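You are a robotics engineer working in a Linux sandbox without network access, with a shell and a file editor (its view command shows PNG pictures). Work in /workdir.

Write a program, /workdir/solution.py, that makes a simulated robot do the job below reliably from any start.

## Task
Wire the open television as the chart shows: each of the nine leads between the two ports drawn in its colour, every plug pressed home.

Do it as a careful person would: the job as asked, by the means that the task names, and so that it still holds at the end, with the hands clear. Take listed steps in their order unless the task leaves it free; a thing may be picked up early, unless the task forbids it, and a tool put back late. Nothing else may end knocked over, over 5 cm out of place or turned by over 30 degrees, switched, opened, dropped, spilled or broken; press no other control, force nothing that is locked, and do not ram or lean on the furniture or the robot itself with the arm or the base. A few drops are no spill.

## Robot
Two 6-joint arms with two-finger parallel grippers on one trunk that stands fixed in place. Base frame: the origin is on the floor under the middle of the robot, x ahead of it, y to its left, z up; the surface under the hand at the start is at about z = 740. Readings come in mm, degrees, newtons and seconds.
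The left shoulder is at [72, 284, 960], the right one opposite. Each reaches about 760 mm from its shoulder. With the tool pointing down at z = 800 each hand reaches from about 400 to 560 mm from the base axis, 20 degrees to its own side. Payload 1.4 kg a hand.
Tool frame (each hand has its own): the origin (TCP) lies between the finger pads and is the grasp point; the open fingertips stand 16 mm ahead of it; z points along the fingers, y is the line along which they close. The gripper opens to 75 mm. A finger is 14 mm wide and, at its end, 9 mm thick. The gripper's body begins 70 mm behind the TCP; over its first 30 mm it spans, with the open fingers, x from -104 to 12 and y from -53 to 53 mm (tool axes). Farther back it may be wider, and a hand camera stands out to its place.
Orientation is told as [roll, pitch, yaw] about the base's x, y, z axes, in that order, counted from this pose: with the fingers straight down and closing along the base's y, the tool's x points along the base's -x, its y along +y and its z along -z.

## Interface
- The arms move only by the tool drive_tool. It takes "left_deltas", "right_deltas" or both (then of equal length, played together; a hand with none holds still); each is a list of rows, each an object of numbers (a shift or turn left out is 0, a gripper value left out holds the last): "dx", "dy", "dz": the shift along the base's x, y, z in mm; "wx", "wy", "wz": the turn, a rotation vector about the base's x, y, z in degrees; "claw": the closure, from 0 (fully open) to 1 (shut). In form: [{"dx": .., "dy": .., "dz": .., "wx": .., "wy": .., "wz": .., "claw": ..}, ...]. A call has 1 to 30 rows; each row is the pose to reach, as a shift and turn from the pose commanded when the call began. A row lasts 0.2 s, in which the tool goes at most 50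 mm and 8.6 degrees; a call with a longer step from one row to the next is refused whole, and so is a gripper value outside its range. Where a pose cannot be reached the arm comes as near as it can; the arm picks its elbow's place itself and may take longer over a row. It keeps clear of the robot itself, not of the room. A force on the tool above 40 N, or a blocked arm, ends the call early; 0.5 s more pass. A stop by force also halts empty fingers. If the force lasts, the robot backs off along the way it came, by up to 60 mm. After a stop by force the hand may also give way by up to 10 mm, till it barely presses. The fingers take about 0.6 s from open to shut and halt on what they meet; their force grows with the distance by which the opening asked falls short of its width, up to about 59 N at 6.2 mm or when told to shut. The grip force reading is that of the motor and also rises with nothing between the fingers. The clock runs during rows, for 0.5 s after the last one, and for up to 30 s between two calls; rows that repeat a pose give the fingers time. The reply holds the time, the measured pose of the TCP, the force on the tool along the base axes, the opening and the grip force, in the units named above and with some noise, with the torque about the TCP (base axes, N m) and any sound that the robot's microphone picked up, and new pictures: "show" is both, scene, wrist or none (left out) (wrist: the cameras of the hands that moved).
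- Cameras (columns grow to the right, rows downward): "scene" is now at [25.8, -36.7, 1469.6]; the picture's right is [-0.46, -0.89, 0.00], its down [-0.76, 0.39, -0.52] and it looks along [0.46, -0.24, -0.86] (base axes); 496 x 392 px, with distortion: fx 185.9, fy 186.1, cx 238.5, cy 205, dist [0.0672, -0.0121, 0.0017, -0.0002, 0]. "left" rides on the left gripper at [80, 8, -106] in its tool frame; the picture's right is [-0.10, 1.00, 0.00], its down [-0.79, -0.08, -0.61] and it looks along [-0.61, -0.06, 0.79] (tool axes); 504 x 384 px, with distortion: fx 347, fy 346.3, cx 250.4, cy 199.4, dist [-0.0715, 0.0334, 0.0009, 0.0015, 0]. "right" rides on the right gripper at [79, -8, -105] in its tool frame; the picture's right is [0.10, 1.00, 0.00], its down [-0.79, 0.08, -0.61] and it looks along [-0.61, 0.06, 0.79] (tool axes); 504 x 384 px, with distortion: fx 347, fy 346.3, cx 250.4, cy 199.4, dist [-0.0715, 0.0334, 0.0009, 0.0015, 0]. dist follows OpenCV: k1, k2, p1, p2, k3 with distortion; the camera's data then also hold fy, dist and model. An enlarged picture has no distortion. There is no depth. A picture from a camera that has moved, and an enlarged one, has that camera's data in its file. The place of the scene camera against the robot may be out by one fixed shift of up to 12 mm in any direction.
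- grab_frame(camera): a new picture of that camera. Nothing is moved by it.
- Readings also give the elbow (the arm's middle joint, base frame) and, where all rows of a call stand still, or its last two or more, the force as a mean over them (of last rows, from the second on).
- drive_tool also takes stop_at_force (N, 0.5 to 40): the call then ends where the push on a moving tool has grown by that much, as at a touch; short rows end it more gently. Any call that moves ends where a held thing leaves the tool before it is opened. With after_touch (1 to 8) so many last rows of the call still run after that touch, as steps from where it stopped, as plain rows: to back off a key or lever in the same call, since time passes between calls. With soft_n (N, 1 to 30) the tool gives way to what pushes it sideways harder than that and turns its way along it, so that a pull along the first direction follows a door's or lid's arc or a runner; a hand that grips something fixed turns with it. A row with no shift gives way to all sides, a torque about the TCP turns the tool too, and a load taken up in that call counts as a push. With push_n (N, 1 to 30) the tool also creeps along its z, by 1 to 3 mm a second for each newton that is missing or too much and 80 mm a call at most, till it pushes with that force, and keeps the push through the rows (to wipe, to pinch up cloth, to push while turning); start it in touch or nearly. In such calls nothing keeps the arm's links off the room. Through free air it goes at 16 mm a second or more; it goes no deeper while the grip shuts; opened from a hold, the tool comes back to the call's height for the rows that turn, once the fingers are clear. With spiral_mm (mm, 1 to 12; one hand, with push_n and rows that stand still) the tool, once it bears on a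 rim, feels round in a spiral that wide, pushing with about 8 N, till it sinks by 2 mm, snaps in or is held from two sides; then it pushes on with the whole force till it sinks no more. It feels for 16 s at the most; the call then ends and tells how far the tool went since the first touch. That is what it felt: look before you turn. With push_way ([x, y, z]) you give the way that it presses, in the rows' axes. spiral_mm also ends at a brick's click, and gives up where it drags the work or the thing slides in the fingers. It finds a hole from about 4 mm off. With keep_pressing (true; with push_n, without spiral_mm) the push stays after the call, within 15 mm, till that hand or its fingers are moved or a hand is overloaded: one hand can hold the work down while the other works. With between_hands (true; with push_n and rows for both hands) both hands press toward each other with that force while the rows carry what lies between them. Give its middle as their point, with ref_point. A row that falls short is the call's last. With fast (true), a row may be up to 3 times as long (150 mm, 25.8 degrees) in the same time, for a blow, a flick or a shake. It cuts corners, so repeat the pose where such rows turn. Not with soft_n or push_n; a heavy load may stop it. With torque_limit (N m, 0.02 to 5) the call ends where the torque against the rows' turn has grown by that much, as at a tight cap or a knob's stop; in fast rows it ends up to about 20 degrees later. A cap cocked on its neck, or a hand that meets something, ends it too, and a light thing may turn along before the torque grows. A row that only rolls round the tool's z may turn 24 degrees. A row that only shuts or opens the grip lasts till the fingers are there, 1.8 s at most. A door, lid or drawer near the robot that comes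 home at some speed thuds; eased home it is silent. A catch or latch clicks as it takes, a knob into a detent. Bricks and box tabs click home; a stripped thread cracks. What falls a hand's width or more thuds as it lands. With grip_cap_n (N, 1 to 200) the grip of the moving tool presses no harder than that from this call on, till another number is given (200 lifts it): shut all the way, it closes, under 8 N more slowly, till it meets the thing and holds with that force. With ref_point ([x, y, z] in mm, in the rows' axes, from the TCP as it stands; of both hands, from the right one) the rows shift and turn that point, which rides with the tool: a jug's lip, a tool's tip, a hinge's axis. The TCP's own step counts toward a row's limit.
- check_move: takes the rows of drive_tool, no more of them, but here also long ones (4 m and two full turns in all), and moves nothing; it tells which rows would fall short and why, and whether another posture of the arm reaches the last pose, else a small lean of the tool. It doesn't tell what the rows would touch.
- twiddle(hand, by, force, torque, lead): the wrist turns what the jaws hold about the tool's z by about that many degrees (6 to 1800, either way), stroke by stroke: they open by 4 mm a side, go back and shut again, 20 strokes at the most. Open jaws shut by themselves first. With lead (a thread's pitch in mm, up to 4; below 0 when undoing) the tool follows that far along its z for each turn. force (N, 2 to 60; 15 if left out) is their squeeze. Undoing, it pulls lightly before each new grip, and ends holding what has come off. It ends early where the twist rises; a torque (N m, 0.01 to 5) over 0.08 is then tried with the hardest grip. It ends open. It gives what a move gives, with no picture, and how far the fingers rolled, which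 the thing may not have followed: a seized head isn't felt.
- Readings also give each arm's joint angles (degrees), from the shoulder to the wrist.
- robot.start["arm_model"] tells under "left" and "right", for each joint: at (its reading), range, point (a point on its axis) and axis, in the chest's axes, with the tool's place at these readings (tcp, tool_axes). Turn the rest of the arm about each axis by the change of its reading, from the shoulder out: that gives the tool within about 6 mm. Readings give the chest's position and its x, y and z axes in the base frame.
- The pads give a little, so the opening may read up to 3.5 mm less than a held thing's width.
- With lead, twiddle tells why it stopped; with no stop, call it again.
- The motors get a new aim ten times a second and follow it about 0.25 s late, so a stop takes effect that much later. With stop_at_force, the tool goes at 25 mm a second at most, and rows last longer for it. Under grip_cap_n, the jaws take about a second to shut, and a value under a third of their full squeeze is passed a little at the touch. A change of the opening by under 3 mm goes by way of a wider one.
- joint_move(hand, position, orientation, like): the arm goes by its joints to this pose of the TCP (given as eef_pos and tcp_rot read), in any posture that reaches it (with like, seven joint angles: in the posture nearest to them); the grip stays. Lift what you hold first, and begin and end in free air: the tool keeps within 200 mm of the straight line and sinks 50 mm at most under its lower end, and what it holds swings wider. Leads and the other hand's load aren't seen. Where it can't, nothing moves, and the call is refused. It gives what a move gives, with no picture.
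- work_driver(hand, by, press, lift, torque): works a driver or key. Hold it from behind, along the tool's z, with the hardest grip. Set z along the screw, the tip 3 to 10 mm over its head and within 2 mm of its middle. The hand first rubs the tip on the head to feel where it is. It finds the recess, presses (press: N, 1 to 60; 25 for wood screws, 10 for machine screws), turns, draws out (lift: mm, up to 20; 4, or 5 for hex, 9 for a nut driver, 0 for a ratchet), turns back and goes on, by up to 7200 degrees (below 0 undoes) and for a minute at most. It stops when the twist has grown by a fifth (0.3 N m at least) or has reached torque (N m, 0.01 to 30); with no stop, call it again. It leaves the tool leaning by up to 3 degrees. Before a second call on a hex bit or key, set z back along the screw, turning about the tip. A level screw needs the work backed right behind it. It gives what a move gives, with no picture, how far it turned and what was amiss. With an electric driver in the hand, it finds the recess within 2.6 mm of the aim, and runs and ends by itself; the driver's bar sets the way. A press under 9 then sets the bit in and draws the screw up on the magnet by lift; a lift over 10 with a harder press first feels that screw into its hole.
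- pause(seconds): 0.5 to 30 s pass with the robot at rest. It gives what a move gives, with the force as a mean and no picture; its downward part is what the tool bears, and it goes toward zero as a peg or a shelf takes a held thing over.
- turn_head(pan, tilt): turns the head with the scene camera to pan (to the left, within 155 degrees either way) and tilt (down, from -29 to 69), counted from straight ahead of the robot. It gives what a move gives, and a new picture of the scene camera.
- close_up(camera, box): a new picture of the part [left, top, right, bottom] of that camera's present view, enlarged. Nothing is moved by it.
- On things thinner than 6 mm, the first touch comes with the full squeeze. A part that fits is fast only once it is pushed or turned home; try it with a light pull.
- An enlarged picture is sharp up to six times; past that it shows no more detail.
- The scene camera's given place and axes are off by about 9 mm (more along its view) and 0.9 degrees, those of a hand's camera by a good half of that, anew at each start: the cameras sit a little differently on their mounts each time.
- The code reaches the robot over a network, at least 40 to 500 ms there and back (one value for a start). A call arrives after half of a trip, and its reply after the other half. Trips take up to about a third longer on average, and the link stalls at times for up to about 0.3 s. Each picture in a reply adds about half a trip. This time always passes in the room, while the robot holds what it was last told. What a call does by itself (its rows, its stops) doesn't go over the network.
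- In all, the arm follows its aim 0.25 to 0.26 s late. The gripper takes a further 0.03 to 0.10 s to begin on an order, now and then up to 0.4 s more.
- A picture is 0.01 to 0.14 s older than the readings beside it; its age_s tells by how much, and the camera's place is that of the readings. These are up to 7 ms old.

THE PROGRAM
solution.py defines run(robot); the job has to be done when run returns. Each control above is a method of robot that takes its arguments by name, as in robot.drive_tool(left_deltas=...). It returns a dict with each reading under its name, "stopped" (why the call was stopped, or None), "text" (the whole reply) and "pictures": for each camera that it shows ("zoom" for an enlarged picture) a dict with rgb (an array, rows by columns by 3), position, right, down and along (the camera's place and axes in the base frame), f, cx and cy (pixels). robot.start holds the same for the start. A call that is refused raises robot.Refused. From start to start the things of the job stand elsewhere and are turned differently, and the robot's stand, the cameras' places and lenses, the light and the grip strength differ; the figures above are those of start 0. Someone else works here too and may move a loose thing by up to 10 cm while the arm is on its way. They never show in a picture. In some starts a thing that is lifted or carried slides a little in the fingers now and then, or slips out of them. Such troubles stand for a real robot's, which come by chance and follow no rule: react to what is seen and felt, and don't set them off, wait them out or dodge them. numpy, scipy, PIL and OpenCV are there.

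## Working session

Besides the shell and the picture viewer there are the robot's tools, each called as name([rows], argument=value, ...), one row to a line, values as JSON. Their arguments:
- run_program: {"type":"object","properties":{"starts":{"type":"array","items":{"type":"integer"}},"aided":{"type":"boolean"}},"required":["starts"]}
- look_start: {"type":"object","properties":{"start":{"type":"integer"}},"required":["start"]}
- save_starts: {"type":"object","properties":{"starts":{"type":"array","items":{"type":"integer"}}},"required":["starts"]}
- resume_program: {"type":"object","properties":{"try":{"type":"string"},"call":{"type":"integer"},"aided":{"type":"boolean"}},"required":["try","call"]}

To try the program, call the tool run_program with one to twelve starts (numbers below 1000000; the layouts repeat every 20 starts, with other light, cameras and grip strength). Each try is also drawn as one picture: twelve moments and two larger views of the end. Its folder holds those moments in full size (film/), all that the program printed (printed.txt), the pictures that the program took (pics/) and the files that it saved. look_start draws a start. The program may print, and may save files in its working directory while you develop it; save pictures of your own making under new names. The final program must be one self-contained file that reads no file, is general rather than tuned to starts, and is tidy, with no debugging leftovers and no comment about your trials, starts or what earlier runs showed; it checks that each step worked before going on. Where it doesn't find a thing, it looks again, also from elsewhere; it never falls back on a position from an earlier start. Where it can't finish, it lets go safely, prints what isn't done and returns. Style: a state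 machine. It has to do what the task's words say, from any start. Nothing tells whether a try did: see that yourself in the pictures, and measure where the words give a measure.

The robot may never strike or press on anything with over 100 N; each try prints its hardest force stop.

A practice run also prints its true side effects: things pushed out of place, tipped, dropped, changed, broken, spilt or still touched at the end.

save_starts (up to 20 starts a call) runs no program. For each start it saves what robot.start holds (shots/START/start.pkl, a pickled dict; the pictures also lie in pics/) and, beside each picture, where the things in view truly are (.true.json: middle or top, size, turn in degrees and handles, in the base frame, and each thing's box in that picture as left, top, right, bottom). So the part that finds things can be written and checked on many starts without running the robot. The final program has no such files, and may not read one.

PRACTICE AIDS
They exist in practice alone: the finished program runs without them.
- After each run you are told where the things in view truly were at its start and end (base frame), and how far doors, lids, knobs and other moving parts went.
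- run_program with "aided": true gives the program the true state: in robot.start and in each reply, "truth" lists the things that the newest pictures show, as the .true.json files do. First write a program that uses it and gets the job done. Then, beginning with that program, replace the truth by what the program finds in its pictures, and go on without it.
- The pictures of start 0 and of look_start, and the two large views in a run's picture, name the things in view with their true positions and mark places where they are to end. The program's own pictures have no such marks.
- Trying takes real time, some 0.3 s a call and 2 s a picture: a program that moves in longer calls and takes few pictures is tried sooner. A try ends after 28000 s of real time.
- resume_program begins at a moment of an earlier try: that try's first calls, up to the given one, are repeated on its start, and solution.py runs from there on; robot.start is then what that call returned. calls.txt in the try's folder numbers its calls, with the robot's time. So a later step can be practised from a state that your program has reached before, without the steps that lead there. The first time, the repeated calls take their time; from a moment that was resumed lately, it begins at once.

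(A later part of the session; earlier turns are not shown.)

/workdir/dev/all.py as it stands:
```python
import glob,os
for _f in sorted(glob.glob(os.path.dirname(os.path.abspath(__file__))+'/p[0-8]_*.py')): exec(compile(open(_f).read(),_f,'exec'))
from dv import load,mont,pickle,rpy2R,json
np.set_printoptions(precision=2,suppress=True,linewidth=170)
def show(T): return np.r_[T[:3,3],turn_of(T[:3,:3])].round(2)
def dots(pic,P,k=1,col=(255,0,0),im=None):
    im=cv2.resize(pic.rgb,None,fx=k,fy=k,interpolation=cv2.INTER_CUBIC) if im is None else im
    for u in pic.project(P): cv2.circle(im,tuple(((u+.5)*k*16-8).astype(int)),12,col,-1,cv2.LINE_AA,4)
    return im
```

```bash
cd /workdir/dev; cat p7_job.py; cat e34.py; cat ed.py; cat sm.py; cat seg.sh lg.sh
```

```text
# ---------------------------------------------------------------- the job

VIEWS = [(0, 60), (-20, 52), (20, 52)]  # the head's pan and tilt
TRAY = np.array([(-130, -600, TRAY_Z), (340, -90, TRAY_Z)])  # corners between which the tray may stand
ON_SET = np.array([(-90, -280, TRAY_Z), (300, 240, TRAY_Z)])
BENCH = np.array([(-160, -680, TRAY_Z), (400, 340, TRAY_Z)])
TRAY_PULL = 46.0
SHADE_BIAS = 1.5  # so much farther a plug seems in the other hand's shade
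PATIENCE = 3  # so many setbacks with one lead, and the others come first
GIVE_UP = 6


class Job:
    """The state machine. Each state is a method that gives the next one; a setback leads to `recover`."""

    def __init__(self, robot):
        self.rig = Rig(robot)
        self.left, self.right = self.rig.left, self.rig.right
        self.leads, self.lead = [], None
        self.setbacks, self.failed = 0, None  # of the states that concern no single lead
        self.pops = 0  # so many of the pops heard are known to be of a certain plug
        self.tray, self.drawn, self.lay = TRAY, 0.0, {}
        self.chart = self.on_tray = self.plugs = self.way_up = None

    def run(self):
        state = self.survey
        while state is not None:
            log("STATE", state.__name__, self.lead and self.lead.colour, self.rig.reply["clock"])
            try:
                state = state()
            except Setback as setback:
                log("SETBACK", state.__name__, setback)
                dbg_over(self.rig)
                state = self.after(state, setback)
        self.report()

    def after(self, state, setback):
        """Counts a setback, and gives the state to go on with."""
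        owner = self.lead or self
        owner.setbacks += 1
        if state != self.recover:
            self.failed = state
        if owner.setbacks > GIVE_UP + 2:
            print(f"Stopping: {setback}.")
            return None
        return self.recover

    def report(self):
        for lead in self.leads:
            if len(lead.seated) < 2:
                print(f"Not done: the {lead.colour} lead has {len(lead.seated)} of its 2 plugs in.")
        if not self.leads:
            print("Not done: no lead is wired.")
        elif all(len(lead.seated) == 2 for lead in self.leads):
            print("All leads are wired.")

    # ------------------------------------------------------------ looking

    def views(self):
        """Parks the arms, turns the head to one view after another, and yields at each from which the set is found."""
        self.right.park()
        self.left.park()
        for pan, tilt in VIEWS:
            self.rig.turn_head(pan, tilt)
            T, share = find_set(self.rig.camera)
            log("set", pan, show(T), share)
            if share > 0.4:
                self.rig.base = inv(T)
                yield

    def seek(self, leads, corners):
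        """Yields for each of these leads that lies between two corners both ends' scores and poses."""
        pic = self.rig.look(lattice(*zip(*corners)))
        pic.hide(self.chart)
        if corners[1, 1] < 0:
            pic.hide(SET_CORNERS)
        bench = map_bench(pic, *corners)
        for lead in leads:
            score, ends = find_lead(pic, bench, lead)
            log("found", lead.colour, round(score, 2), [np.r_[own, plug[:3, 3], heading(plug[:3, 2])] for own, plug in ends])
            if score > 1.15:
                yield lead, ends

    def far_plugs(self):
        """The places of the far plugs of the leads that lie on the tray, each with its x axis along the lead."""
        for _ in self.views():
            for corners in (self.tray, TRAY):
                places = {}
                for lead, ends in self.seek(self.leads, corners):
                    near, far = sorted((apply(plug, BODY) for _, plug in ends), key=lambda body: body[0])
                    places[lead] = pose([*far[:2], TRAY_Z], rz(heading(far - near)))
                if len(places) > len(self.leads) / 2:
                    return places
        raise Setback("the leads aren't to be seen")

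    def aim_right_hand(self):
        """Corrects the right hand's readings by a look at the set."""
        arm = self.right
        arm.move(arm.eased(pose([100, -150, 200], DOWN)), arm.eased(pose([80, -70, 150], DOWN)), opening=70)
        if not arm.sight_set():
            arm.move(arm.eased(pose([110, -10, 190], DOWN)))
            arm.sight_set()

    # ------------------------------------------------------------ before and after the wiring

    def survey(self):
        """Finds the set and reads the chart."""
        if not self.setbacks:
            self.left.move(pose([300, 250, 1000], DOWN))
        for _ in self.views():
            chart = find_chart(self.rig.look())
            self.chart = apply(chart, SET_CORNERS * 1.2)
            pairs = read_chart(self.rig.look(self.chart), chart)
            if pairs:
                self.leads = [Lead(colour, sockets) for colour, sockets in pairs.items()]
                self.leads.sort(key=lambda lead: -mouth(lead.sockets[0]) @ [0.7, 1, 0])
                dbg_choose(self)
                return self.draw_tray
        raise Setback("the set or its chart isn't to be seen")

    def draw_tray(self):
        """Draws the tray nearer, so that the hand that takes the leads keeps clear of what stands behind it."""
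        arm, plugs = self.right, self.far_plugs()
        self.lay = self.lay or plugs
        ends = np.array([plug[:3, 3] for plug in plugs.values()])
        self.tray = np.array([ends.min(0) - [300, 60, 0], np.minimum(ends.max(0) + [50, 60, 0], TRAY[1])])
        self.drawn = np.median([(inv(plugs[lead]) @ self.lay[lead])[0, 3] for lead in plugs if lead in self.lay])
        log("drawn", self.drawn)
        dbg_tray(self)
        if self.drawn > TRAY_PULL - 10 or self.setbacks > PATIENCE:
            return self.choose
        self.setbacks += self.on_tray is not None
        middle = ends.mean(0)
        lead = min((lead for lead in plugs if lead.colour != "white"), key=lambda lead: norm(plugs[lead][:3, 3] - middle))
        pitch = min(norm((plugs[other] - plugs[lead])[:3, 3]) for other in plugs if other is not lead)
        place = plugs[lead] @ pose([-55, 0, 0])
        self.aim_right_hand()
        arm.move(*[arm.eased(place @ pose(height * UP, DOWN)) for height in (150, 75)])
        aside = cable_offset(arm, lead, place) + np.sign(apply(inv(place), middle)[1]) * pitch / 2
        drag(arm, place @ pose([0, aside, 0]), self.drawn - TRAY_PULL)
        self.on_tray = place @ pose([self.drawn - TRAY_PULL, aside, 0])
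        return self.draw_tray

    def return_tray(self):
        """Slides the tray back."""
        arm = self.right
        if self.drawn > 20 and self.on_tray is not None and all(len(lead.seated) == 2 or dbg_skip(lead) for lead in self.leads):
            self.aim_right_hand()
            arm.move(arm.eased(self.on_tray @ pose(150 * UP, DOWN)))
            distance, self.drawn = self.drawn - 8, 0.0
            drag(arm, self.on_tray, distance)
        arm.park()
        dbg_over(self.rig)

    # ------------------------------------------------------------ one lead

    def choose(self):
        """Checks which plugs stand in their ports, and takes on the next lead."""
        for _ in self.views():
            pic = self.rig.look(SET_CORNERS)
            pic.T = inv(locate_set(pic, np.eye(4), 0, leeway((5, 5, 4), (1, 1, 2)))[0]) @ pic.T
            dbg_stands(self, pic)
            seen = [(stands_in(pic, lead, socket), lead, socket) for lead in self.leads for socket in lead.seated]
            for rank, (share, lead, socket) in enumerate(sorted(seen, key=lambda item: item[0])):
                if share < (0.85 if rank < self.rig.sounds["pop"] - self.pops else 0.2):
                    log("SETBACK", "out", lead.colour, socket, share)
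                    lead.seated.remove(socket)
                    lead.loose = lifted(seated_plug(socket), 8)
            self.pops = self.rig.sounds["pop"]
            break
        waiting = [lead for lead in self.leads if len(lead.seated) < 2 and lead.setbacks < GIVE_UP]
        self.lead = min(waiting, key=lambda lead: lead.setbacks // PATIENCE, default=None)
        if self.lead is None:
            return self.return_tray
        if not self.lead.seated:
            return self.find
        return self.unplug if self.lead.loose is None or self.failed == self.retake and self.lead.setbacks > 2 else self.retake

    def find(self):
        """Finds the lead, and the plug of it that the right hand reaches best."""
        arm = self.right
        for _ in self.views():
            for corners in (self.tray, TRAY, ON_SET, BENCH):
                for _, ends in self.seek([self.lead], corners):
                    ends.sort(key=lambda end: (end[0] < 0.6, -arm.room(tongue_grasp(arm, end[1]))))
                    if ends[0][0] >= 0.6:
                        self.plugs = [plug for _, plug in ends]
                        return self.pick
        raise Setback("it isn't to be seen")

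    def pick(self):
        """The right hand takes one plug by its tongue and lifts the lead."""
        arm, (plug, other) = self.right, self.plugs
        self.aim_right_hand()
        chord = apply(plug, BODY) - apply(other, BODY)
        if norm(chord) > CABLE + 5:
            plug = plug_pose(apply(plug, BODY), heading(chord), -90) @ pose(-BODY)
        plug = pick_up(arm, self.lead, plug)
        self.way_up = [arm.tool(), *way_up(arm, plug, apply(plug, BODY) - chord + BODY[2] * unit(chord))]
        arm.move(*self.way_up[1:], pace=25)
        return self.stand

    def stand(self):
        stand_plug(self.right, self.lead)
        dbg_truth(self.rig, self.lead, "standing")
        return self.take

    def come_over(self, goal):
        """Brings the open left hand from high above to 55 mm behind a pose, and corrects it by looks at the set."""
        arm = self.left
        aside = [30, np.clip(60 - goal[1, 3], 0, 110), 130]
        arm.move(arm.eased(pose([40, 200, 200], DOWN)), arm.eased(pose(aside) @ goal), opening=50)
        seen = arm.sight_set()
        arm.move(arm.eased(lifted(backed(goal, 55), 50)), arm.eased(backed(goal, 55)), pace=25)
        if not arm.sight_set(near=seen) and not seen:
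            raise Setback("the left hand doesn't see the set")

    def take(self):
        """The left hand takes the standing plug by its body."""
        left, lead, spot = self.left, self.lead, spot_for(self.lead)
        angle, fit = best_angle(left, lead.free, LIKED_ANGLE), partial(fit_loose, floor=spot[2])
        plug = plug_pose(spot - [10, -3, 0], -90, standing_tilt(angle) + 3)
        log("angle", angle)
        self.come_over(plug @ inv(held_at(angle)))
        take_body(left, lead, right_plug(left, self.right, lead, plug, angle, fit), angle, APPROACH[1:], fit)
        return self.carry

    def carry(self):
        """Both hands draw back from under the wired leads, and carry this one over them to its first port."""
        left, right, lead = self.left, self.right, self.lead
        views = [view_held(left)]
        for way in ([0, 0, 15], [-20, -60, 10]):
            self.rig.move({arm: [arm.eased(pose(way) @ arm.tool())] for arm in (left, right)}, 15)
        check_hold(left, lead, [*views, view_held(left)])
        self.rig.move(ways_to(left, right, lead.free), 20)
        return self.insert

    def insert(self):
        """The left hand presses its plug home and lets go."""
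        arm, lead, socket = self.left, self.lead, self.lead.free
        if room_at(arm, arm.held, socket) < -3:
            raise Setback("its plug sits badly in the hand")
        views = [view_held(arm)]
        for height in (17, 10):
            arm.settle(upright(arm.held, socket, height), 2, 1)
            arm.sight_set(near=height < 15)
        check_hold(arm, lead, [*views, view_held(arm)])
        plug_in(arm, lead, socket)
        lead.seated.append(socket)
        lead.loose = None
        log("SEATED", lead.colour, socket)
        let_go(arm)
        return self.hand_over if self.right.holds() else self.choose

    def hand_over(self):
        """The left hand takes hold of the plug that the right hand has kept."""
        left, right, lead = self.left, self.right, self.lead
        hold = held_at(best_angle(left, lead.free, LIKED_ANGLE + 3))
        measure_held(right, lead, [view_held(right)], 2, span(24, 8), 1.0)
        plug = meeting(left, right, mouth(lead.seated[0]), (hold, right.held), lead.setbacks)
        left.move(left.eased(lifted(backed(plug @ inv(hold), 100), 20)), opening=60)
        right.move(plug @ inv(right.held), pace=15)
        right.settle(plug @ inv(right.held), 3, 1)
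        right.sight_set()
        take_body(left, lead, right.plug(), angle_of(hold), APPROACH, fit_fixed)
        left.held = left.held @ pose(-SHADE_BIAS * sight_line(left))
        check_hold(left, lead, [view_held(left)])
        return self.carry_on

    def carry_on(self):
        """The right hand lets go, and the left one carries the plug to the lead's second port."""
        left, right = self.left, self.right
        right.grip(40)
        right.held = None
        right.move(backed(right.tool(), 30), right.eased(lifted(backed(right.tool(), 90), 30)), pace=15)
        right.park()
        end = upright(left.held, self.lead.free, 25)
        left.move(*[left.eased(T) for T in (blend(left.tool(), lifted(end, 45), 0.5), lifted(end, 45), end)], pace=20)
        return self.insert

    # ------------------------------------------------------------ after a setback

    def recover(self):
        """Draws back each hand that holds nothing, and goes on from what is still held."""
        left, right, lead = self.left, self.right, self.lead
        for arm in (left, right):
            if not arm.holds():
                arm.held = None
                if apply(self.rig.base, arm.get("eef_pos"))[2] < 150:
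                    withdraw(arm, 120)
                arm.aim = arm.read()
        if lead is None:
            return self.failed
        if lead.setbacks >= GIVE_UP:
            return self.give_up
        if left.holds() and right.holds() != bool(lead.seated):
            return self.failed if self.failed in (self.carry, self.carry_on) else self.regrip
        return self.resume if right.holds() else self.give if left.holds() else self.choose

    def regrip(self):
        """The left hand stands its plug beside the port, where the cable keeps it upright, and takes it anew."""
        arm, lead = self.left, self.lead
        place = place_near(arm, lead, mouth(lead.seated[0]) if lead.seated else self.right.plug()[:3, 3])
        log("place", place)
        arm.move(arm.eased(lifted(arm.tool(), max(20 - arm.plug()[2, 3], 0))), pace=10)
        arm.settle(arm.eased(pose([*place[:2], 15], DOWN) @ inv(arm.held)), 2, 1)
        arm.sight_set()
        check_hold(arm, lead, [view_held(arm)])
        arm.shake_to(arm.eased(pose(place, DOWN) @ inv(arm.held)), 5)
        press(arm, [1, 2, 2], arm.corrected(arm.aim))
        lead.loose, arm.held = lifted(arm.plug(), place[2] - arm.plug()[2, 3]), None
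        arm.grip(lead.width + 22)
        angle = best_angle(arm, lead.free, LIKED_ANGLE)
        take_body(arm, lead, lead.loose, angle, [(22, 12, 2), *APPROACH[2:]], partial(fit_loose, floor=place[2]))
        return self.raise_plug

    def retake(self):
        """The left hand takes a plug that has come out, and that its cable keeps near the port."""
        arm, lead = self.left, self.lead
        angle = best_angle(arm, lead.free, LIKED_ANGLE)
        self.come_over(lead.loose @ inv(held_at(angle)))
        take_body(arm, lead, lead.loose, angle, APPROACH, fit_loose)
        return self.raise_plug

    def raise_plug(self):
        arm, pops = self.left, self.rig.sounds["pop"]
        arm.move(arm.eased(lifted(arm.tool(), 22 - arm.plug()[2, 3])), pace=8)
        self.pops += self.rig.sounds["pop"] - pops
        check_hold(arm, self.lead, [view_held(arm)])
        return self.insert

    def resume(self):
        """Goes on with the lead in the right hand alone."""
        left, right = self.left, self.right
        if left.holds():
            withdraw(left, 100)
        if self.lead.seated:
            return self.hand_over
        left.park()
        right.move(right.eased(lifted(right.tool(), 290 - right.tool()[2, 3])), pace=20)
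        return self.stand

    def unplug(self):
        """Pulls out the one seated plug of a lead whose other plug can't be taken, to begin anew."""
        arm, lead = self.left, self.lead
        socket = lead.seated[0]
        angle = best_angle(arm, socket, LIKED_ANGLE)
        self.come_over(upright(held_at(angle), socket, -TONGUE))
        take_body(arm, lead, seated_plug(socket), angle, APPROACH, fit_fixed)
        lead.seated.clear()
        self.pops += 1
        arm.move(lifted(arm.tool(), 40), pace=4)
        return self.give

    def give(self):
        """Passes the left hand's plug to the right hand."""
        left, right, lead = self.left, self.right, self.lead
        left.move(left.eased(lifted(left.tool(), 230 - left.plug()[2, 3])), pace=10)
        check_hold(left, lead, [view_held(left)])
        plug = meeting(left, right, np.array([60, 40, 130]), (left.held, BY_TONGUE), lead.setbacks)
        left.settle(plug @ inv(left.held), 2, 1)
        right.move(right.eased(pose([100, -260, 220], DOWN)), right.eased(backed(plug @ inv(BY_TONGUE), 90)), opening=60)
        right.sight_set()
        take_tongue(right, lead, left.plug())
        return self.resume

    def give_up(self):
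        """Lays the lead down, where it lay if it can, and lets go of it."""
        left, right, lead = self.left, self.right, self.lead
        if left.holds():
            withdraw(left, 120)
        if right.holds():
            if not lead.seated and self.way_up:
                right.move(right.eased(lifted(right.tool(), 290 - right.tool()[2, 3])), *self.way_up[::-1], pace=20)
            withdraw(right, 120)
        return self.choose


def run(robot):
    Job(robot).run()

_K=[0]
def ONLY(seed):
    sets=[('pink','yellow','green'),('brown','yellow','orange'),('white','orange','green'),('red','yellow','green'),('blue','purple','orange'),('brown','white','red')]
    return sets[seed%6]
_call2=Rig.call
def call2(self,control,**k):
    if self.reply['clock']>1000: print('time cap');raise KeyboardInterrupt
    return _call2(self,control,**k)
Rig.call=call2
def run(robot):
    try: Job(robot).run()
    except KeyboardInterrupt: pass
_plug_in=plug_in;_ORDER=[];_DONE=set()
def plug_in(arm,lead,socket):
    if lead.colour not in _ORDER: _ORDER.append(lead.colour)
    if lead.colour==_ORDER[0] and socket not in _DONE and (lead.seated or _SEED%12<6):
        _DONE.add(socket);raise Setback('TEST regrip')
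    _plug_in(arm,lead,socket)
_let_go=let_go
def let_go(arm):
    if len(_ORDER)==2 and not arm.rig.right.holds() and 'pop' not in _DONE:
        _DONE.add('pop');P('TEST pop');arm.move(lifted(arm.tool(),10),lifted(arm.tool(),22),pace=5);arm.move(lifted(arm.tool(),-3),pace=5)
    _let_go(arm)
def sub(f,a,b,n=1):
    s=open(f).read();assert s.count(a)>=1,(f,a[:60]);assert n==0 or s.count(a)==n,(f,a[:60],s.count(a));open(f,'w').write(s.replace(a,b))
def between(f,a,b,new):
    s=open(f).read();i=s.index(a);j=s.index(b,i+1) if b else len(s);open(f,'w').write(s[:i]+new+s[j:])
import glob,re,sys,collections
T=collections.defaultdict(list)
for d in sorted(glob.glob(f'/workdir/runs/{sys.argv[1]}_start*')):
    s=d.split('start')[-1];o=[];last=None;n=0;col=None
    for l in open(d+'/log.txt'):
        m=re.match(r'  #(\d+)',l)
        if m: n=int(m[1])
        if l.startswith('STATE'):
            _,st,col,t=l.split();t=float(t)
            if last: T[last[0]].append(t-last[1])
            last=st,t
        if l.startswith('drawn'): o.append('d'+l.split()[1].split('.')[0])
        if l.startswith('SEATED'): o.append(col[:3]+l.split()[2])
        if 'MISS' in l: o.append('m')
        if l.startswith('SETBACK'):
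            w=l.split();o.append(f"[{col[:3]} {w[1]} #{n} {' '.join(w[2:]).replace('its plug ','').replace('the fingers ','')[:26]}]")
    print(s,' '.join(o))
print({k:(len(v),round(sorted(v)[len(v)//2]),round(sum(v))) for k,v in T.items()})
#!/bin/bash
# seg.sh run start from to [all]
awk -v a=$3 -v b=$4 '/^  #/{n=substr($1,2)+0} n>=a&&n<=b' ../runs/$1_start$2/log.txt | { [ -n "$5" ] && cat || grep -v "^  #"; } | sed 's/true None//; s/\[ */[/g; s/ *\]/]/g;s/moved None //' | tr -s ' ' | cut -c1-${W:-140}; echo
#!/bin/bash
# lg.sh run pattern maxchars starts...
r=$1;p=$2;m=$3;shift 3
for s in "$@"; do echo "== $s"; grep -E "$p" /workdir/runs/${r}_start$s/log.txt | sed 's/array//g;s/np.float64//g;s/np.True_/T/g;s/moved None //;s/true None//' | sed -E 's/([0-9]\.[0-9]{2})[0-9]+/\1/g; s/\[ +/[/g; s/ +\]/]/g' | tr -s ' ' | cut -c1-${W:-130} | tr '\n' ';' | cut -c1-$m; echo; done
```

```bash
cd /workdir/dev; python sm.py 052; python sm.py 053; ls /workdir/runs | tail -30
```

```text
60 d0 d12 d31 d34 d37 d37 pin14 m m m m m m m [pin insert #295 didn't go in] [pin give #301 is out of reach] [pin give #310 isn't where it should be] [pin give #321 isn't where it should be] [pin give #334 is out of reach] [pin give #348 is out of reach] bro3 bro7 [whi pick #464 a pose was out of reach] [whi pick #473 a pose was out of reach] whi10 [whi hand_over #548 isn't where it should be] whi9 blu13 m blu16 m red2 red6 pur12 pur15 m m m yel1
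63 d0 d30 d40 pin14 pin17 bro3 m [bro insert #230 didn't go in] [bro give #247 missed its tongue] m m m bro7 whi10 whi9 blu13 blu16 red2 red6 pur12 [pur hand_over #697 pop] [pur resume #703 a move was stopped (stoppe] [pur pick #717 isn't where it was seen] [pur out #722 blue 13 0.0] [blu take #769 isn't where it should be] [blu take #786 isn't where it should be] [blu take #803 isn't where it should be] [blu take #820 isn't where it should be] [blu take #837 isn't where it should be] [blu take #854 isn't where it should be]
64 d0 d32 d44 pin14 m pin17 bro3 m bro7 m whi10 m m m m [whi insert #411 a pose was out of reach] [whi recover #414 a pose was out of reach] [whi recover #417 a pose was out of reach] [whi recover #420 a pose was out of reach] [whi recover #423 a pose was out of reach] [whi recover #426 a pose was out of reach] [whi recover #429 a pose was out of reach] [whi recover #432 a pose was out of reach] [whi recover #435 a pose was out of reach]
65 d0 d13 d22 d30 d38 [pin take #97 the left hand doesn't see ] m pin14 pin17 bro3 bro7 m whi10 whi9 [blu take #441 isn't where it should be] blu13 m blu16 m red2 red6 m pur12 pur15
67 d0 d25 d35 d45 pin14 m m m pin17 bro3 bro7 [whi take #334 isn't where it should be] m m m whi10 [whi insert #445 a pose was out of reach] [whi give #456 a move was stopped (stoppe] m whi9 blu13 blu16 red2 red6 pur12 m pur15 yel1 yel5
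68 
69 d0 d27 d42 m pin14 pin17 [bro take #182 a pose was out of reach] [bro take #195 a pose was out of reach] [bro take #210 a pose was out of reach] m bro3 bro7 m m m whi10 whi9 m blu13 blu16 red2 red6 m pur12 pur15 yel1 m m yel5
71 d0 d29 d43 pin14 m m m pin17 bro3 [bro insert #281 a pose was out of reach] [bro give #291 a move was stopped (stoppe] bro7 whi10 whi9 blu13 blu16 red2 m m red6 m pur12 pur15 yel1 m m m
73 d0 d24 d34 d34 d34 d37 pin14 [pin hand_over #177 missed its plug] m pin17 bro3 m bro7 [whi pick #345 isn't where it was seen] [whi pick #357 isn't where it was seen] [whi pick #372 isn't where it was seen] blu13 blu16 red2 m red6 m pur12 pur15 yel1 yel5 ora8 m ora11 [ora out #902 yellow 5 0.65] [yel give #935 missed its tongue]
77 d0 d24 d35 d35 d35 d35 pin14 m m m pin17 bro3 [bro insert #331 a pose was out of reach] [bro give #349 missed its tongue] [bro give #368 missed its tongue] m bro7 whi10 [whi hand_over #505 isn't where it should be] m m m m m m m [whi insert #612 didn't go in] [whi hand_over #641 isn't where it should be] whi9 blu13 m blu16 red2 m m m m m m m [red insert #972 didn't go in] [red give #991 missed its tongue] [red give #998 a pose was out of reach]
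78 d0 d30 d45 pin14 [pin hand_over #116 isn't where it should be] m m m pin17 bro3 bro7 whi10 [whi insert #403 a pose was out of reach] [whi hand_over #432 isn't where it should be] [whi hand_over #452 missed its plug] [whi hand_over #471 missed its plug] [whi hand_over #485 isn't where it should be] m whi9 blu13 blu16 red2 m red6 pur12 pur15 yel1
79 d0 d24 d34 d43 m pin14 m m pin17 bro3 m bro7 whi10 whi9 blu13 blu16 [red take #540 missed its plug] [red take #560 isn't where it should be] m m m m m m m [red insert #702 didn't go in] [red take #722 isn't where it should be] [red take #743 isn't where it should be] [red take #762 isn't where it should be] pur12 pur15 m yel1
{'survey': (12, 11, 127), 'draw_tray': (46, 50, 1877), 'choose': (81, 6, 589), 'find': (79, 3, 209), 'pick': (79, 38, 2850), 'stand': (90, 12, 1133), 'take': (87, 36, 2976), 'carry': (70, 8, 578), 'insert': (138, 33, 5651), 'hand_over': (82, 27, 2204), 'carry_on': (72, 13, 925), 'recover': (63, 4, 211), 'give': (21, 31, 592), 'give_up': (3, 14, 32), 'resume': (34, 8, 184), 'unplug': (2, 31, 61)}
0 d0 d16 d28 d38 [blu insert #101 TEST regrip] [blu regrip #112 isn't where it should be] m blu13 [blu insert #197 TEST regrip] [blu regrip #213 isn't where it should be] m pur12 pur15 [ora take #351 the left hand doesn't see ] [ora take #365 the left hand doesn't see ] [ora take #379 the left hand doesn't see ] [ora take #393 the left hand doesn't see ] [ora take #407 the left hand doesn't see ] [ora take #421 the left hand doesn't see ] [blu retake #447 isn't where it should be]
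11 d0 d40 red2 [red insert #111 TEST regrip] [red regrip #129 missed its plug] [red retake #145 isn't where it should be] yel1 yel5 [yel out #259 yellow 5 0.0] [yel retake #267 isn't where it should be] [yel retake #279 isn't where it should be] [yel retake #291 isn't where it should be] m gre0 gre4
12 d0 d29 d43 red2 [red insert #130 TEST regrip] [red regrip #147 missed its plug] [red retake #163 isn't where it should be] [yel insert #212 sits badly in the hand] [yel regrip #228 missed its plug] [yel take #250 is out of reach] [yel take #266 isn't where it should be] [yel take #283 isn't where it should be] [yel take #300 isn't where it should be] [gre take #349 is out of reach] m gre0 m m m m
13 d0 d32 d41 bro3 [bro insert #128 TEST regrip] [bro regrip #139 isn't where it should be] [bro retake #152 isn't where it should be] m whi10 whi9 [whi out #268 white 9 0.57] [whi retake #282 a move was stopped (stoppe] [whi retake #302 a move was stopped (stoppe] [whi recover #305 a pose was out of reach] [whi recover #308 a pose was out of reach] [whi recover #311 a pose was out of reach] [whi recover #314 a pose was out of reach] [whi recover #317 a pose was out of reach] [whi recover #320 a pose was out of reach] [whi recover #323 a pose was out of reach]
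14 d0 d35 d43 m bro3 [bro insert #142 TEST regrip] bro7 whi10 [whi insert #259 sits badly in the hand] [whi regrip #274 missed its plug] [whi retake #295 missed its plug] [whi recover #298 a pose was out of reach] [whi recover #301 a pose was out of reach] [whi recover #304 a pose was out of reach] [whi recover #307 a pose was out of reach] [whi recover #310 a pose was out of reach] [whi recover #313 a pose was out of reach]
17 d0 d34 d44 blu13 [blu insert #132 TEST regrip] [blu regrip #145 is out of reach] [blu retake #158 is out of reach] pur12 pur15 ora8 ora11 [blu take #421 isn't where it should be]
2 d0 d34 d46 m red2 [red insert #139 TEST regrip] [red regrip #150 isn't where it should be] [red retake #172 missed its plug] yel1 yel5 gre0 gre4 [red give #416 missed its tongue] [red give #431 isn't where it should be] [red give #449 missed its tongue]
3 d0 d36 [pin insert #78 TEST regrip] [pin regrip #90 isn't where it should be] [pin take #107 isn't where it should be] [pin take #124 isn't where it should be] [pin take #141 isn't where it should be] [pin take #158 isn't where it should be] yel1 yel5 [yel out #271 yellow 5 0.0] [yel retake #283 isn't where it should be] [yel retake #296 isn't where it should be] [yel retake #309 isn't where it should be] gre0 m gre4
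4 d0 d23 d41 blu13 [blu insert #134 TEST regrip] [blu regrip #147 is out of reach] [blu retake #160 is out of reach] pur12 pur15 [pur out #276 purple 15 0.44] [pur retake #284 isn't where it should be] [pur retake #297 isn't where it should be] [pur retake #310 isn't where it should be] ora8 ora11 [blu give #452 missed its tongue]
5 d0 d30 d39 [blu insert #91 TEST regrip] [blu regrip #111 missed its plug] blu13 [blu insert #185 TEST regrip] [blu regrip #196 is out of reach] m pur12 [pur insert #295 sits badly in the hand] [pur regrip #305 isn't where it should be] [pur retake #324 isn't where it should be] m ora8
7 d0 d25 d52 [bro insert #97 TEST regrip] [bro regrip #115 isn't where it should be] [bro take #140 is out of reach] [bro take #167 isn't where it should be] [bro take #192 is out of reach] [bro take #221 is out of reach] whi10 m whi9 red2 red6
9 d0 d23 d49 [whi pick #52 isn't where it was seen] [whi pick #64 isn't where it was seen] [whi pick #76 isn't where it was seen] [ora take #110 the left hand doesn't see ] [ora take #124 the left hand doesn't see ] [ora take #138 the left hand doesn't see ] [ora take #152 the left hand doesn't see ] [ora take #166 the left hand doesn't see ] [ora take #180 the left hand doesn't see ] [gre take #221 the left hand doesn't see ] [gre take #235 the left hand doesn't see ] [gre take #249 the left hand doesn't see ] [gre take #263 the left hand doesn't see ] [gre take #277 the left hand doesn't see ] [gre take #291 the left hand doesn't see ] [whi pick #308 isn't where it was seen] [whi pick #320 isn't where it was seen] [whi pick #332 isn't where it was seen]
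{'survey': (12, 10, 121), 'draw_tray': (35, 48, 1268), 'choose': (67, 7, 601), 'find': (39, 2, 94), 'pick': (39, 36, 1300), 'stand': (66, 12, 775), 'take': (64, 31, 1743), 'carry': (32, 10, 313), 'insert': (58, 31, 1564), 'recover': (101, 4, 453), 'regrip': (16, 29, 418), 'resume': (34, 9, 295), 'hand_over': (26, 28, 728), 'carry_on': (26, 12, 326), 'give_up': (8, 14, 87), 'retake': (20, 16, 469), 'unplug': (5, 30, 150), 'raise_plug': (1, 2, 2), 'give': (7, 34, 238)}
049_start64
049_start69
049_start74
050_start74
051_start62
051_start74
052_start60
052_start63
052_start64
052_start65
052_start67
052_start68
052_start69
052_start71
052_start73
052_start77
052_start78
052_start79
053_start0
053_start11
053_start12
053_start13
053_start14
053_start17
053_start2
053_start3
053_start4
053_start5
053_start7
053_start9
```

```bash
cd /workdir/runs; for d in 050_* 051_* 052_* 053_*; do a=$(ls -tr $d/k*.pkl 2>/dev/null | head -1); b=$(ls -tr $d/k*.pkl 2>/dev/null| tail -1); [ -n "$a" ] && echo $d $(date -r $a +%T) $(date -r $b +%T) $(grep -c '^  #' $d/log.txt) $(grep '^  #' $d/log.txt | tail -1 | cut -c1-25) $(ls $d/pics | wc -l); done; nproc; df -h /workdir | tail -1
```

```text
051_start62 19:47:24 20:00:15 177 #257 r t=552 n=13 [-250 178
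051_start74 19:52:34 20:03:24 202 #297 r t=689 n=11 [-166 206
052_start60 20:19:06 21:18:54 657 #1002 l t=1952 n=14 [ 2 728
052_start63 20:14:55 21:15:01 582 #903 l t=1953 n=11 [ 59 674
052_start64 20:14:37 20:38:20 294 #435 l t=898 n=9 [132.4 304
052_start65 20:19:38 21:16:06 533 #796 l t=1953 n=8 [ 65. 558
052_start67 20:17:54 21:19:58 648 #967 l t=1950 n=12 [ 66 674
052_start69 20:16:21 21:18:38 641 #946 l t=1950 n=11 [104 652
052_start71 20:14:55 21:24:00 645 #940 l t=1952 n=12 [ 60 626
052_start73 20:21:43 21:22:08 624 #940 r t=1954 n=28 [ 11 670
052_start77 20:21:07 21:24:37 709 #1047 l t=1950 n=4 [ 65 702
052_start78 20:16:41 21:19:23 631 #933 l t=1951 n=11 [ 45 640
052_start79 20:16:48 21:20:40 646 #971 l t=1950 n=11 [ 65 684
053_start0 22:12:16 22:36:32 292 #450 l t=1002 n=1 [219. 340
053_start11 22:09:17 22:36:46 274 #426 r t=1000 n=12 [ 65 328
053_start12 22:09:13 22:36:58 327 #492 l t=1001 n=4 [ 65. 354
053_start13 22:11:06 22:28:04 209 #323 l t=662 n=9 [101. 250
053_start14 22:10:33 22:28:35 206 #313 l t=657 n=10 [ 75. 236
053_start17 22:10:37 22:37:22 293 #440 r t=1005 n=3 [ 77 318
053_start2 22:09:58 22:34:56 301 #454 l t=970 n=28 [-145 336
053_start3 22:09:14 22:36:17 306 #468 r t=1001 n=12 [ 7 350
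053_start4 22:10:47 22:37:35 313 #479 l t=1001 n=7 [ 66. 356
053_start5 22:11:07 22:36:49 276 #416 l t=1001 n=11 [ 9 310
053_start7 22:11:04 22:34:57 293 #437 l t=954 n=20 [-42. 320
053_start9 22:14:08 22:31:48 202 #337 r t=872 n=10 [-116 282
2
/dev/vda        252G  4.9G   77G   6% /
```

```bash
cd /workdir/dev; W=170 ./seg.sh 052 63 660 725 all | head -70; cat r1.py; cat s2.py
```

```text
 #660 l t=1398 n=23 [165.3 -8.4 60.4 -0.4 -14. -0.1] F [1. -0.7 1.3] w 12.5 
 #660 r t=1398 n=23 [184.1 -193.2 64.8 32.5 34.9 -80.2] F [-1.7 0.6 0.2] w 9.7 
STATE insert purple 1398.1
 #662 l t=1401 n=11 [165.2 -6.5 48.3 0.3 -14. 0.1] F [-0.9 1.3 0.2] w 12.5 
sight left 20 [0.6 -4.1 -3.3 0.3 0.7 0.3] 0.77
 #664 l t=1405 n=11 [164.6 -7. 40.8 -0.1 -13.9 0.1] F [0. -1.1 -0.6] w 12.5 
sight left 0 [0.2 -0.8 1.1 0.3 -0.2 -0.1] 0.77
 held 666 a 13.51 grip [0.9 0. 13.9] moved [-0.1 0.1 0.1] sh 0.83 tilt 0.69 
 #667 l t=1408 n=11 [165.8 -7.5 35.7 -0.2 -13.7 0.2] F [-0.1 0.4 0.] w 12.5 
 #668 l t=1411 n=11 [165.7 -6.3 34.8 -0.1 -13.4 0.2] F [-2.6 1.3 -0.6] w 12.5 
 held 669 a 13.61 grip [0.8 0.1 13.9] moved [-0. 0. 0.] sh 0.78 tilt 0.18 
 slot 669 [0.3 0.6 0.3] sh 1.0
 #670 l t=1415 n=12 [165.3 -6.7 31.7 -0. -13.6 0.2] F [-0.6 0. 0.] w 12.5 
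 land [-0.2 -0.7 1.]
 #671 l t=1416 n=1 [164.9 -6.4 32.6 0. -13.4 0.2] F [-1.8 0.2 -1.1] w 12.5 
 #672 l t=1419 n=12 [165.6 -6.9 32. -0.2 -13.5 0.3] F [2.8 -2.2 0.7] w 12.5 
 land [-0. -1. 1.3]
 #673 l t=1420 n=1 [165. -6.1 32.1 -0. -13.3 0.4] F [-0.6 0. -0.4] w 12.5 
 #674 l t=1423 n=12 [165.9 -6.2 31.3 -0.3 -13.7 0.4] F [-1. 0.3 -0.3] w 12.5 
 land [0.4 -0.3 0.6]
 #675 l t=1424 n=4 [165.9 -5.9 29.1 -0.2 -13.7 0.4] F [-0.5 0.7 1.6] w 12.5 
 press 3 -2.62 10
 #676 l t=1426 n=7 [165.1 -5.7 20.3 0.1 -13.4 0.3] F [1.1 -1. 13.1] w 12.5 heard: snap
 press 14.0 -11.42 11
SEATED purple 12
 #677 l t=1428 n=6 [166.1 -6.2 22.6 -0.1 -13.7 0.] F [0.3 -1.2 1.1] w 12.5 
 #678 l t=1430 n=1 [164.8 -4.6 21.7 0.2 -13.3 0.2] F [-1.2 1.5 0.] w 29.7 
 #679 l t=1432 n=8 [158. -2.6 142.2 0.5 -12.8 0.2] F [-0.2 -0.2 -1.3] w 29.7 
STATE hand_over purple 1431.8
 held 680 a -126.71 grip [14.4 0.4 26.7] moved [2.2 -0.1 0.4] sh 0.95 tilt 83.04 
meeting [-90. -55. 0. 0. 100. 80. 7.]
 #681 l t=1437 n=17 [168.2 20.4 129.9 -61.1 -60.4 -72.9] F [1. -0.2 0.5] w 59.7 
 #682 r t=1439 n=7 [170.4 -122.9 86.1 55.2 55.5 -76.5] F [-1.5 0.6 1.4] w 9.5 
 #683 r t=1442 n=11 [168.2 -121.5 85.1 55. 56. -76.5] F [-1.7 -0.2 0.1] w 9.5 
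sight right 20 [-1.3 -6.1 -5.3 1.1 -1.4 0.3] 0.77
 #685 l t=1446 n=14 [160.8 -33.4 100.8 -61.8 -61.8 -72.] F [0.4 -0.1 -0.1] w 35.6 
 #686 l t=1448 n=11 [160.7 -34.4 100.5 -62. -62.3 -72.2] F [-0.8 0.4 0.4] w 35.6 
 close 687 [157.8 -113.1 81.5] tilt 56.51 hd -89.7 moved [-1.7 -4.2 0.2 0.2 -0.1 0.1] sh 0.76 
 #688 l t=1452 n=12 [158. -62.5 97.5 -62.2 -61.9 -72.1] F [-0.4 0.7 -0.1] w 35.6 
 #689 l t=1455 n=11 [157.8 -63.4 96.9 -62. -61.9 -72.5] F [0.4 0.2 0.3] w 35.6 
 close 690 [158.2 -113. 81.4] tilt 56.58 hd -89.01 moved [0.1 0.4 -0. -0.6 -0.1 0.3] sh 0.77 
 #691 l t=1458 n=11 [161.3 -72.7 96.9 -61. -62.5 -71.2] F [-2.2 2.6 4.1] w 35.6 
 #692 l t=1461 n=11 [161.6 -74. 97.1 -61. -62.6 -71.1] F [-2.8 6.4 6.6] w 35.6 
 close 693 [157.8 -113.6 81.1] tilt 56.43 hd -89.24 moved [-0.1 -0.5 0.6 0.2 0.2 -0.] sh 0.72 
 #694 l t=1465 n=13 [151.4 -98.3 97.2 -63.2 -64. -76.] F [-0.5 -0.4 1.7] w 35.6 heard: pop
 #695 l t=1468 n=13 [156.8 -90.5 100.1 -62.1 -63.6 -73.9] F [-0.3 -1.5 3.5] w 35.6 
 close 696 [161.4 -112.3 81.8] tilt 56.33 hd -88.96 moved [0.2 3.6 -1.4 -0.2 0.1 -0.1] sh 0.69 
 #697 l t=1469 n=1 [159.2 -89.6 101. -61.8 -64.1 -73.5] F [-0.4 -0.4 3.5] w 12.4 
 held 698 a 22.31 grip [8.3 0.1 8.9] moved [-0.2 0.1 1.1] sh 0.53 tilt 59.11 
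 held 698 a 26.97 grip [8.4 0. 8.1] moved [1.8 0.1 -0.7] sh 0.67 tilt 54.47 
SETBACK hand_over pop
STATE recover purple 1469.3
STATE resume purple 1469.3
 #700 l t=1472 n=1 [159. -89.6 100.6 -61.7 -64.1 -73.8] F [-1.2 -1.3 2.7] w 29.3 
 #701 l t=1474 n=8 [156.4 -58.2 185.3 -61.3 -61.1 -71.9] F [0.3 -0.2 -1.1] w 29.3 
 #702 l t=1480 n=25 [-174.8 536.8 217.7 1. -0. 0.1] F [0.6 -0.9 -1.8] w 29.3 
 #703 r t=1482 n=11 [172.9 -126.7 250. 53.2 55.6 -76.7] F [0.3 0.2 0.3] w 0.0 heard: thud | stopped in row 11 (right hand): the held thing left the tool; the commanded po
SETBACK resume a move was stopped (stopped in row 11 (right hand): the held thing left the tool; the commanded pose is now the measured one)
STATE recover purple 1482.3
STATE choose purple 1482.3
 #705 r t=1488 n=23 [-148.6 -644.7 208.2 0.9 -2. -0.7] F [-0.1 1.5 -1.1] w 0.0 
set 0 [258.5 27.2 783.1 -0.7 -0.3 -1.7] 0.69
stands 707 {'snap': 11, 'pop': 1, 'thud': 1} pin14*=1.00 pin17*=1.00 bro3*=1.00 bro7*=0.98 whi10*=1.00 whi9*=0.91 blu13*=0.98 blu16*=1.00 red2*=1.00 red6*=1.00 pur12=1.00
STATE find purple 1489.0
set 0 [258.5 27.2 783.2 -0.7 -0.3 -1.7] 0.69
found purple 0.19 [array([1.1, 173.2, -170.3, -39.5, -117.]), array([0. , 286.9, 52.9, -39.5, 63.])]
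found purple 0.23 [array([1.2, 174.8, -167.9, -39.5, -123.]), array([0. , 311.2, 42.1, -39.5, 57.])]
found purple 1.56 [array([1.2, 171.2, -166.3, -39.5, -130.]), array([1.2, 159.6, -7.1, -7. , 180.])]
STATE pick purple 1491.6
 #712 r t=1504 n=21 [77.6 -73. 148. -0.3 -0.1 -0.4] F [-1.3 -1.1 -0.2] w 69.9 
from all import *
def rng_(h,p,lean,off=(0,0,0)):
    ok=[y for y in range(-180,180,5) if min(joint_margin(h,T:=pose(p,rz(y)@ry(lean)@DOWN)@pose(-np.array(off,float)))-4,(clearance(h,T)-10)/2)>0]
    return f"{ok[0]}..{ok[-1]}({len(ok)*5})" if ok else '-'
for p in [(300,-100),(350,-100),(400,-100),(350,-30),(400,-30),(330,40),(400,40),(330,-170)]:
    print(p,'R',[(z,l,rng_('right',[*p,z],l)) for z in(900,940) for l in(54,70,80,90)])
    print('   L',[(z,l,rng_('left',[*p,z],l)) for z in(1100,1140) for l in(-50,-70,-90,-110)])
from s1 import *
rng=np.random.default_rng(0)
def robust(pic,hs):
    best=(0,None)
    for k,(h,reach) in enumerate(hs):
        T,share=locate_set(pic,pose(h*UP),reach,leeway((20,20,15),(4,4,5)))
        if 0.3<share<0.7 or 1: T,share=locate_set(pic,T,0,leeway((20,20,15),(4,4,5)))
        if share>best[0]: best=share,T,k
        if share>0.7: break
    return best
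for s in sys.argv[1:]:
    o=[];t=time.time()
    for i,(h,f,pic,m) in enumerate(cases('053',s)):
        if i%3: continue
        tool=pic.T@inv(m.get(h,m.get('left',m.get('right'))))
        for side in(-1,1): pic.hide(apply(tool,finger(side,45)),4)
        pic.hide(apply(tool,PALM))
        b=robust(pic,[(0,20),(0,90),(-22,90),(22,90),(-44,90),(44,90)])
        o.append(f"{h[0]}{f.split('/')[-1].split('_')[0]}:{b[0]:.2f}/{b[2]}")
    print(s,round(time.time()-t),' '.join(o),flush=True)
```

```bash
cd /workdir/dev; W=330 ./seg.sh 052 64 404 418 all; W=330 ./seg.sh 053 13 296 309 all;  W=330 ./seg.sh 053 14 292 302 all
```

```text
 #404 l t=866 n=12 [130. 97.7 15.3 -0.1 -39.8 -0.3] F [-2. 0.9 0.5] w 1.8 
 land [0.8 -0.8 1.1]
 #405 l t=867 n=1 [130.3 99.3 16.5 0.3 -39.6 -0.1] F [-0.9 -0.6 -0.3] w 1.8 
 #406 l t=870 n=12 [130.2 97.9 15.1 -0.2 -39.8 -0.1] F [0.8 0.1 -0.6] w 1.8 
 land [1. -0.5 0.9]
 #407 l t=871 n=1 [129.6 99.3 16.5 -0.1 -39.6 -0.2] F [1.4 -0.2 0.3] w 1.8 
 #408 l t=874 n=12 [130.8 98.4 14.8 -0.1 -39.9 0.1] F [-0.5 1. 0.4] w 1.8 
 land [1.6 -0. 0.6]
 #409 l t=876 n=4 [131. 99.2 13.9 -0.1 -39.9 -0.] F [0.8 -0.4 2.3] w 1.8 
 press 3 -0.94 5
 #410 l t=878 n=7 [133.2 100.8 5.2 0.4 -39.9 0.1] F [2.6 0.3 10.1] w 1.8 
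 press 14.0 -9.55 5
 #411 l t=879 n=5 [133. 101.1 4.8 0.5 -39.9 0.] F [1.3 1.3 15.5] w 1.8 left hand out of reach, approached as far as the arm can: row 2 (row 2: the arm would meet the robot's body; short by 16.0 mm and 3.0 degrees)
SETBACK insert a pose was out of reach
STATE recover white 878.9
 #413 l t=880 n=1 [133.5 96.8 5. -0.4 -40.2 0.1] F [2.8 -0.7 12.1] w 18.6 
 #414 l t=881 n=9 [133.5 96.8 5. -0.4 -40.2 0.1] F [1.9 -0.7 13.2] w 18.6 left hand out of reach, approached as far as the arm can: row 1 (row 1: the arm would meet the robot's body; short by 13.0 mm and 0.0 degrees)
SETBACK recover a pose was out of reach
STATE recover white 881.3
 #416 l t=883 n=1 [133.9 91.6 5. -1.6 -40.1 0.] F [2.5 -1.8 9.5] w 35.2 
 #417 l t=884 n=9 [133.9 91.7 4.9 -1.6 -40.1 0.] F [3.5 -2. 10.7] w 35.2 left hand out of reach, approached as far as the arm can: row 1 (row 1: the arm would meet the robot's body; short by 13.0 mm and 1.0 degrees)
SETBACK recover a pose was out of reach
STATE recover white 883.8

 #296 l t=636 n=13 [111.1 91.9 31. 10.8 -20.6 6.5] F [0.1 0.3 -0.4] w 39.6 stops so far: 1, the hardest at 43 N
 close 297 [125.3 104.7 -15.9] tilt 25.98 hd 47.61 moved [-2. 3.1 -2.3 -6.3 -16.9 -8.1] sh 0.48 true 66
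 #298 l t=641 n=13 [108.8 91.6 15.5 19. -37.8 12.3] F [-0.1 -0.2 0.4] w 39.6 stops so far: 1, the hardest at 43 N
 close 299 [129.5 104. -13.5] tilt 41.16 hd 31.0 moved [-4.5 -1.3 -1.1 2.7 -17.4 -5.6] sh 0.49 true 66
 #300 l t=646 n=15 [109.7 93.5 6. 18.4 -56.2 15.1] F [0.3 0.7 -1.] w 39.6 stops so far: 1, the hardest at 43 N
 close 301 [133.2 101.5 -11.] tilt 55.09 hd 20.07 moved [-3.9 -3.3 -0.6 5.7 -15.1 1.4] sh 0.32 true 66
 #302 l t=648 n=1 [103.3 82.9 6.6 17.1 -55.3 12.4] F [-2.7 -1.9 0.5] w 0.1 stops so far: 2, the hardest at 43 N | stopped in row 1 (left hand): the force on the tool passed its limit at 40 N (the readings are from after the stop); the commanded pose is now the measured one
SETBACK retake a move was stopped (stopped in row 1 (left hand): the force on the tool passed its limit at 40 N (the readings are from after the stop); the commanded pose is now the measured one)
STATE recover white 648.5
 #304 l t=650 n=1 [105.2 87.2 6.5 17.5 -55.1 13.] F [-1. 1.2 -0.1] w 17.2 stops so far: 2, the hardest at 43 N
 #305 l t=650 n=9 [101.7 88.9 7.2 18. -54.8 13.] F [-0.1 0. -1.2] w 17.2 left hand out of reach, approached as far as the arm can: row 1 (row 1: the arm would meet the robot's body; short by 6.0 mm and 0.0 degrees) | stops so far: 2, the hardest at 43 N
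SETBACK recover a pose was out of reach
STATE recover white 650.5
 #307 l t=652 n=1 [101.7 88.8 7.4 18.1 -55. 12.9] F [0.1 -0.1 -1.2] w 33.8 stops so far: 2, the hardest at 43 N
 #308 l t=653 n=9 [100.9 88.4 7.4 18.1 -55. 12.9] F [0.7 0. -0.6] w 33.8 left hand out of reach, approached as far as the arm can: row 1 (row 1: the arm would meet the robot's body; short by 9.0 mm and 0.0 degrees) | stops so far: 2, the hardest at 43 N
SETBACK recover a pose was out of reach
STATE recover white 652.6

 #292 l t=637 n=12 [93.8 103.8 14.4 -3.8 -60.9 -2.7] F [-0.6 -0.1 1.2] w 39.8 
 #293 l t=640 n=11 [92.6 104.6 12.4 -3.5 -60.7 -2.6] F [-0.6 0.6 0.] w 39.8 
 close 294 [120.2 101.2 -4.] tilt 63.09 hd -6.32 moved [-4.1 -0.8 1.6 1.3 -20.1 0.5] sh 0.38 true 90
 #295 l t=643 n=1 [92.6 105. 12.5 -3.3 -60.7 -2.6] F [0. -0.8 -1.1] w 0.0 
SETBACK retake the fingers missed its plug
STATE recover white 643.2
 #297 l t=644 n=1 [92. 105.2 11.4 -3.2 -60.5 -2.8] F [-0.3 -0.4 -0.3] w 16.9 
 #298 l t=646 n=9 [74.3 106.6 20.9 -3.4 -60.5 -2.7] F [1.2 0.4 -2.3] w 16.9 left hand out of reach, approached as far as the arm can: row 2 (row 2: the arm would meet the robot's body; short by 3.0 mm and 0.0 degrees)
SETBACK recover a pose was out of reach
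STATE recover white 645.6
 #300 l t=647 n=1 [74.3 106.6 21.4 -3.4 -60.5 -2.8] F [0.6 -0.3 -0.5] w 33.8 
 #301 l t=648 n=10 [74.3 106.6 21.4 -3.4 -60.5 -2.8] F [0.1 -0.4 -0.9] w 33.8 left hand out of reach, approached as far as the arm can: row 1 (row 1: the arm would meet the robot's body; short by 12.0 mm and 0.0 degrees)
SETBACK recover a pose was out of reach
STATE recover white 647.8
```

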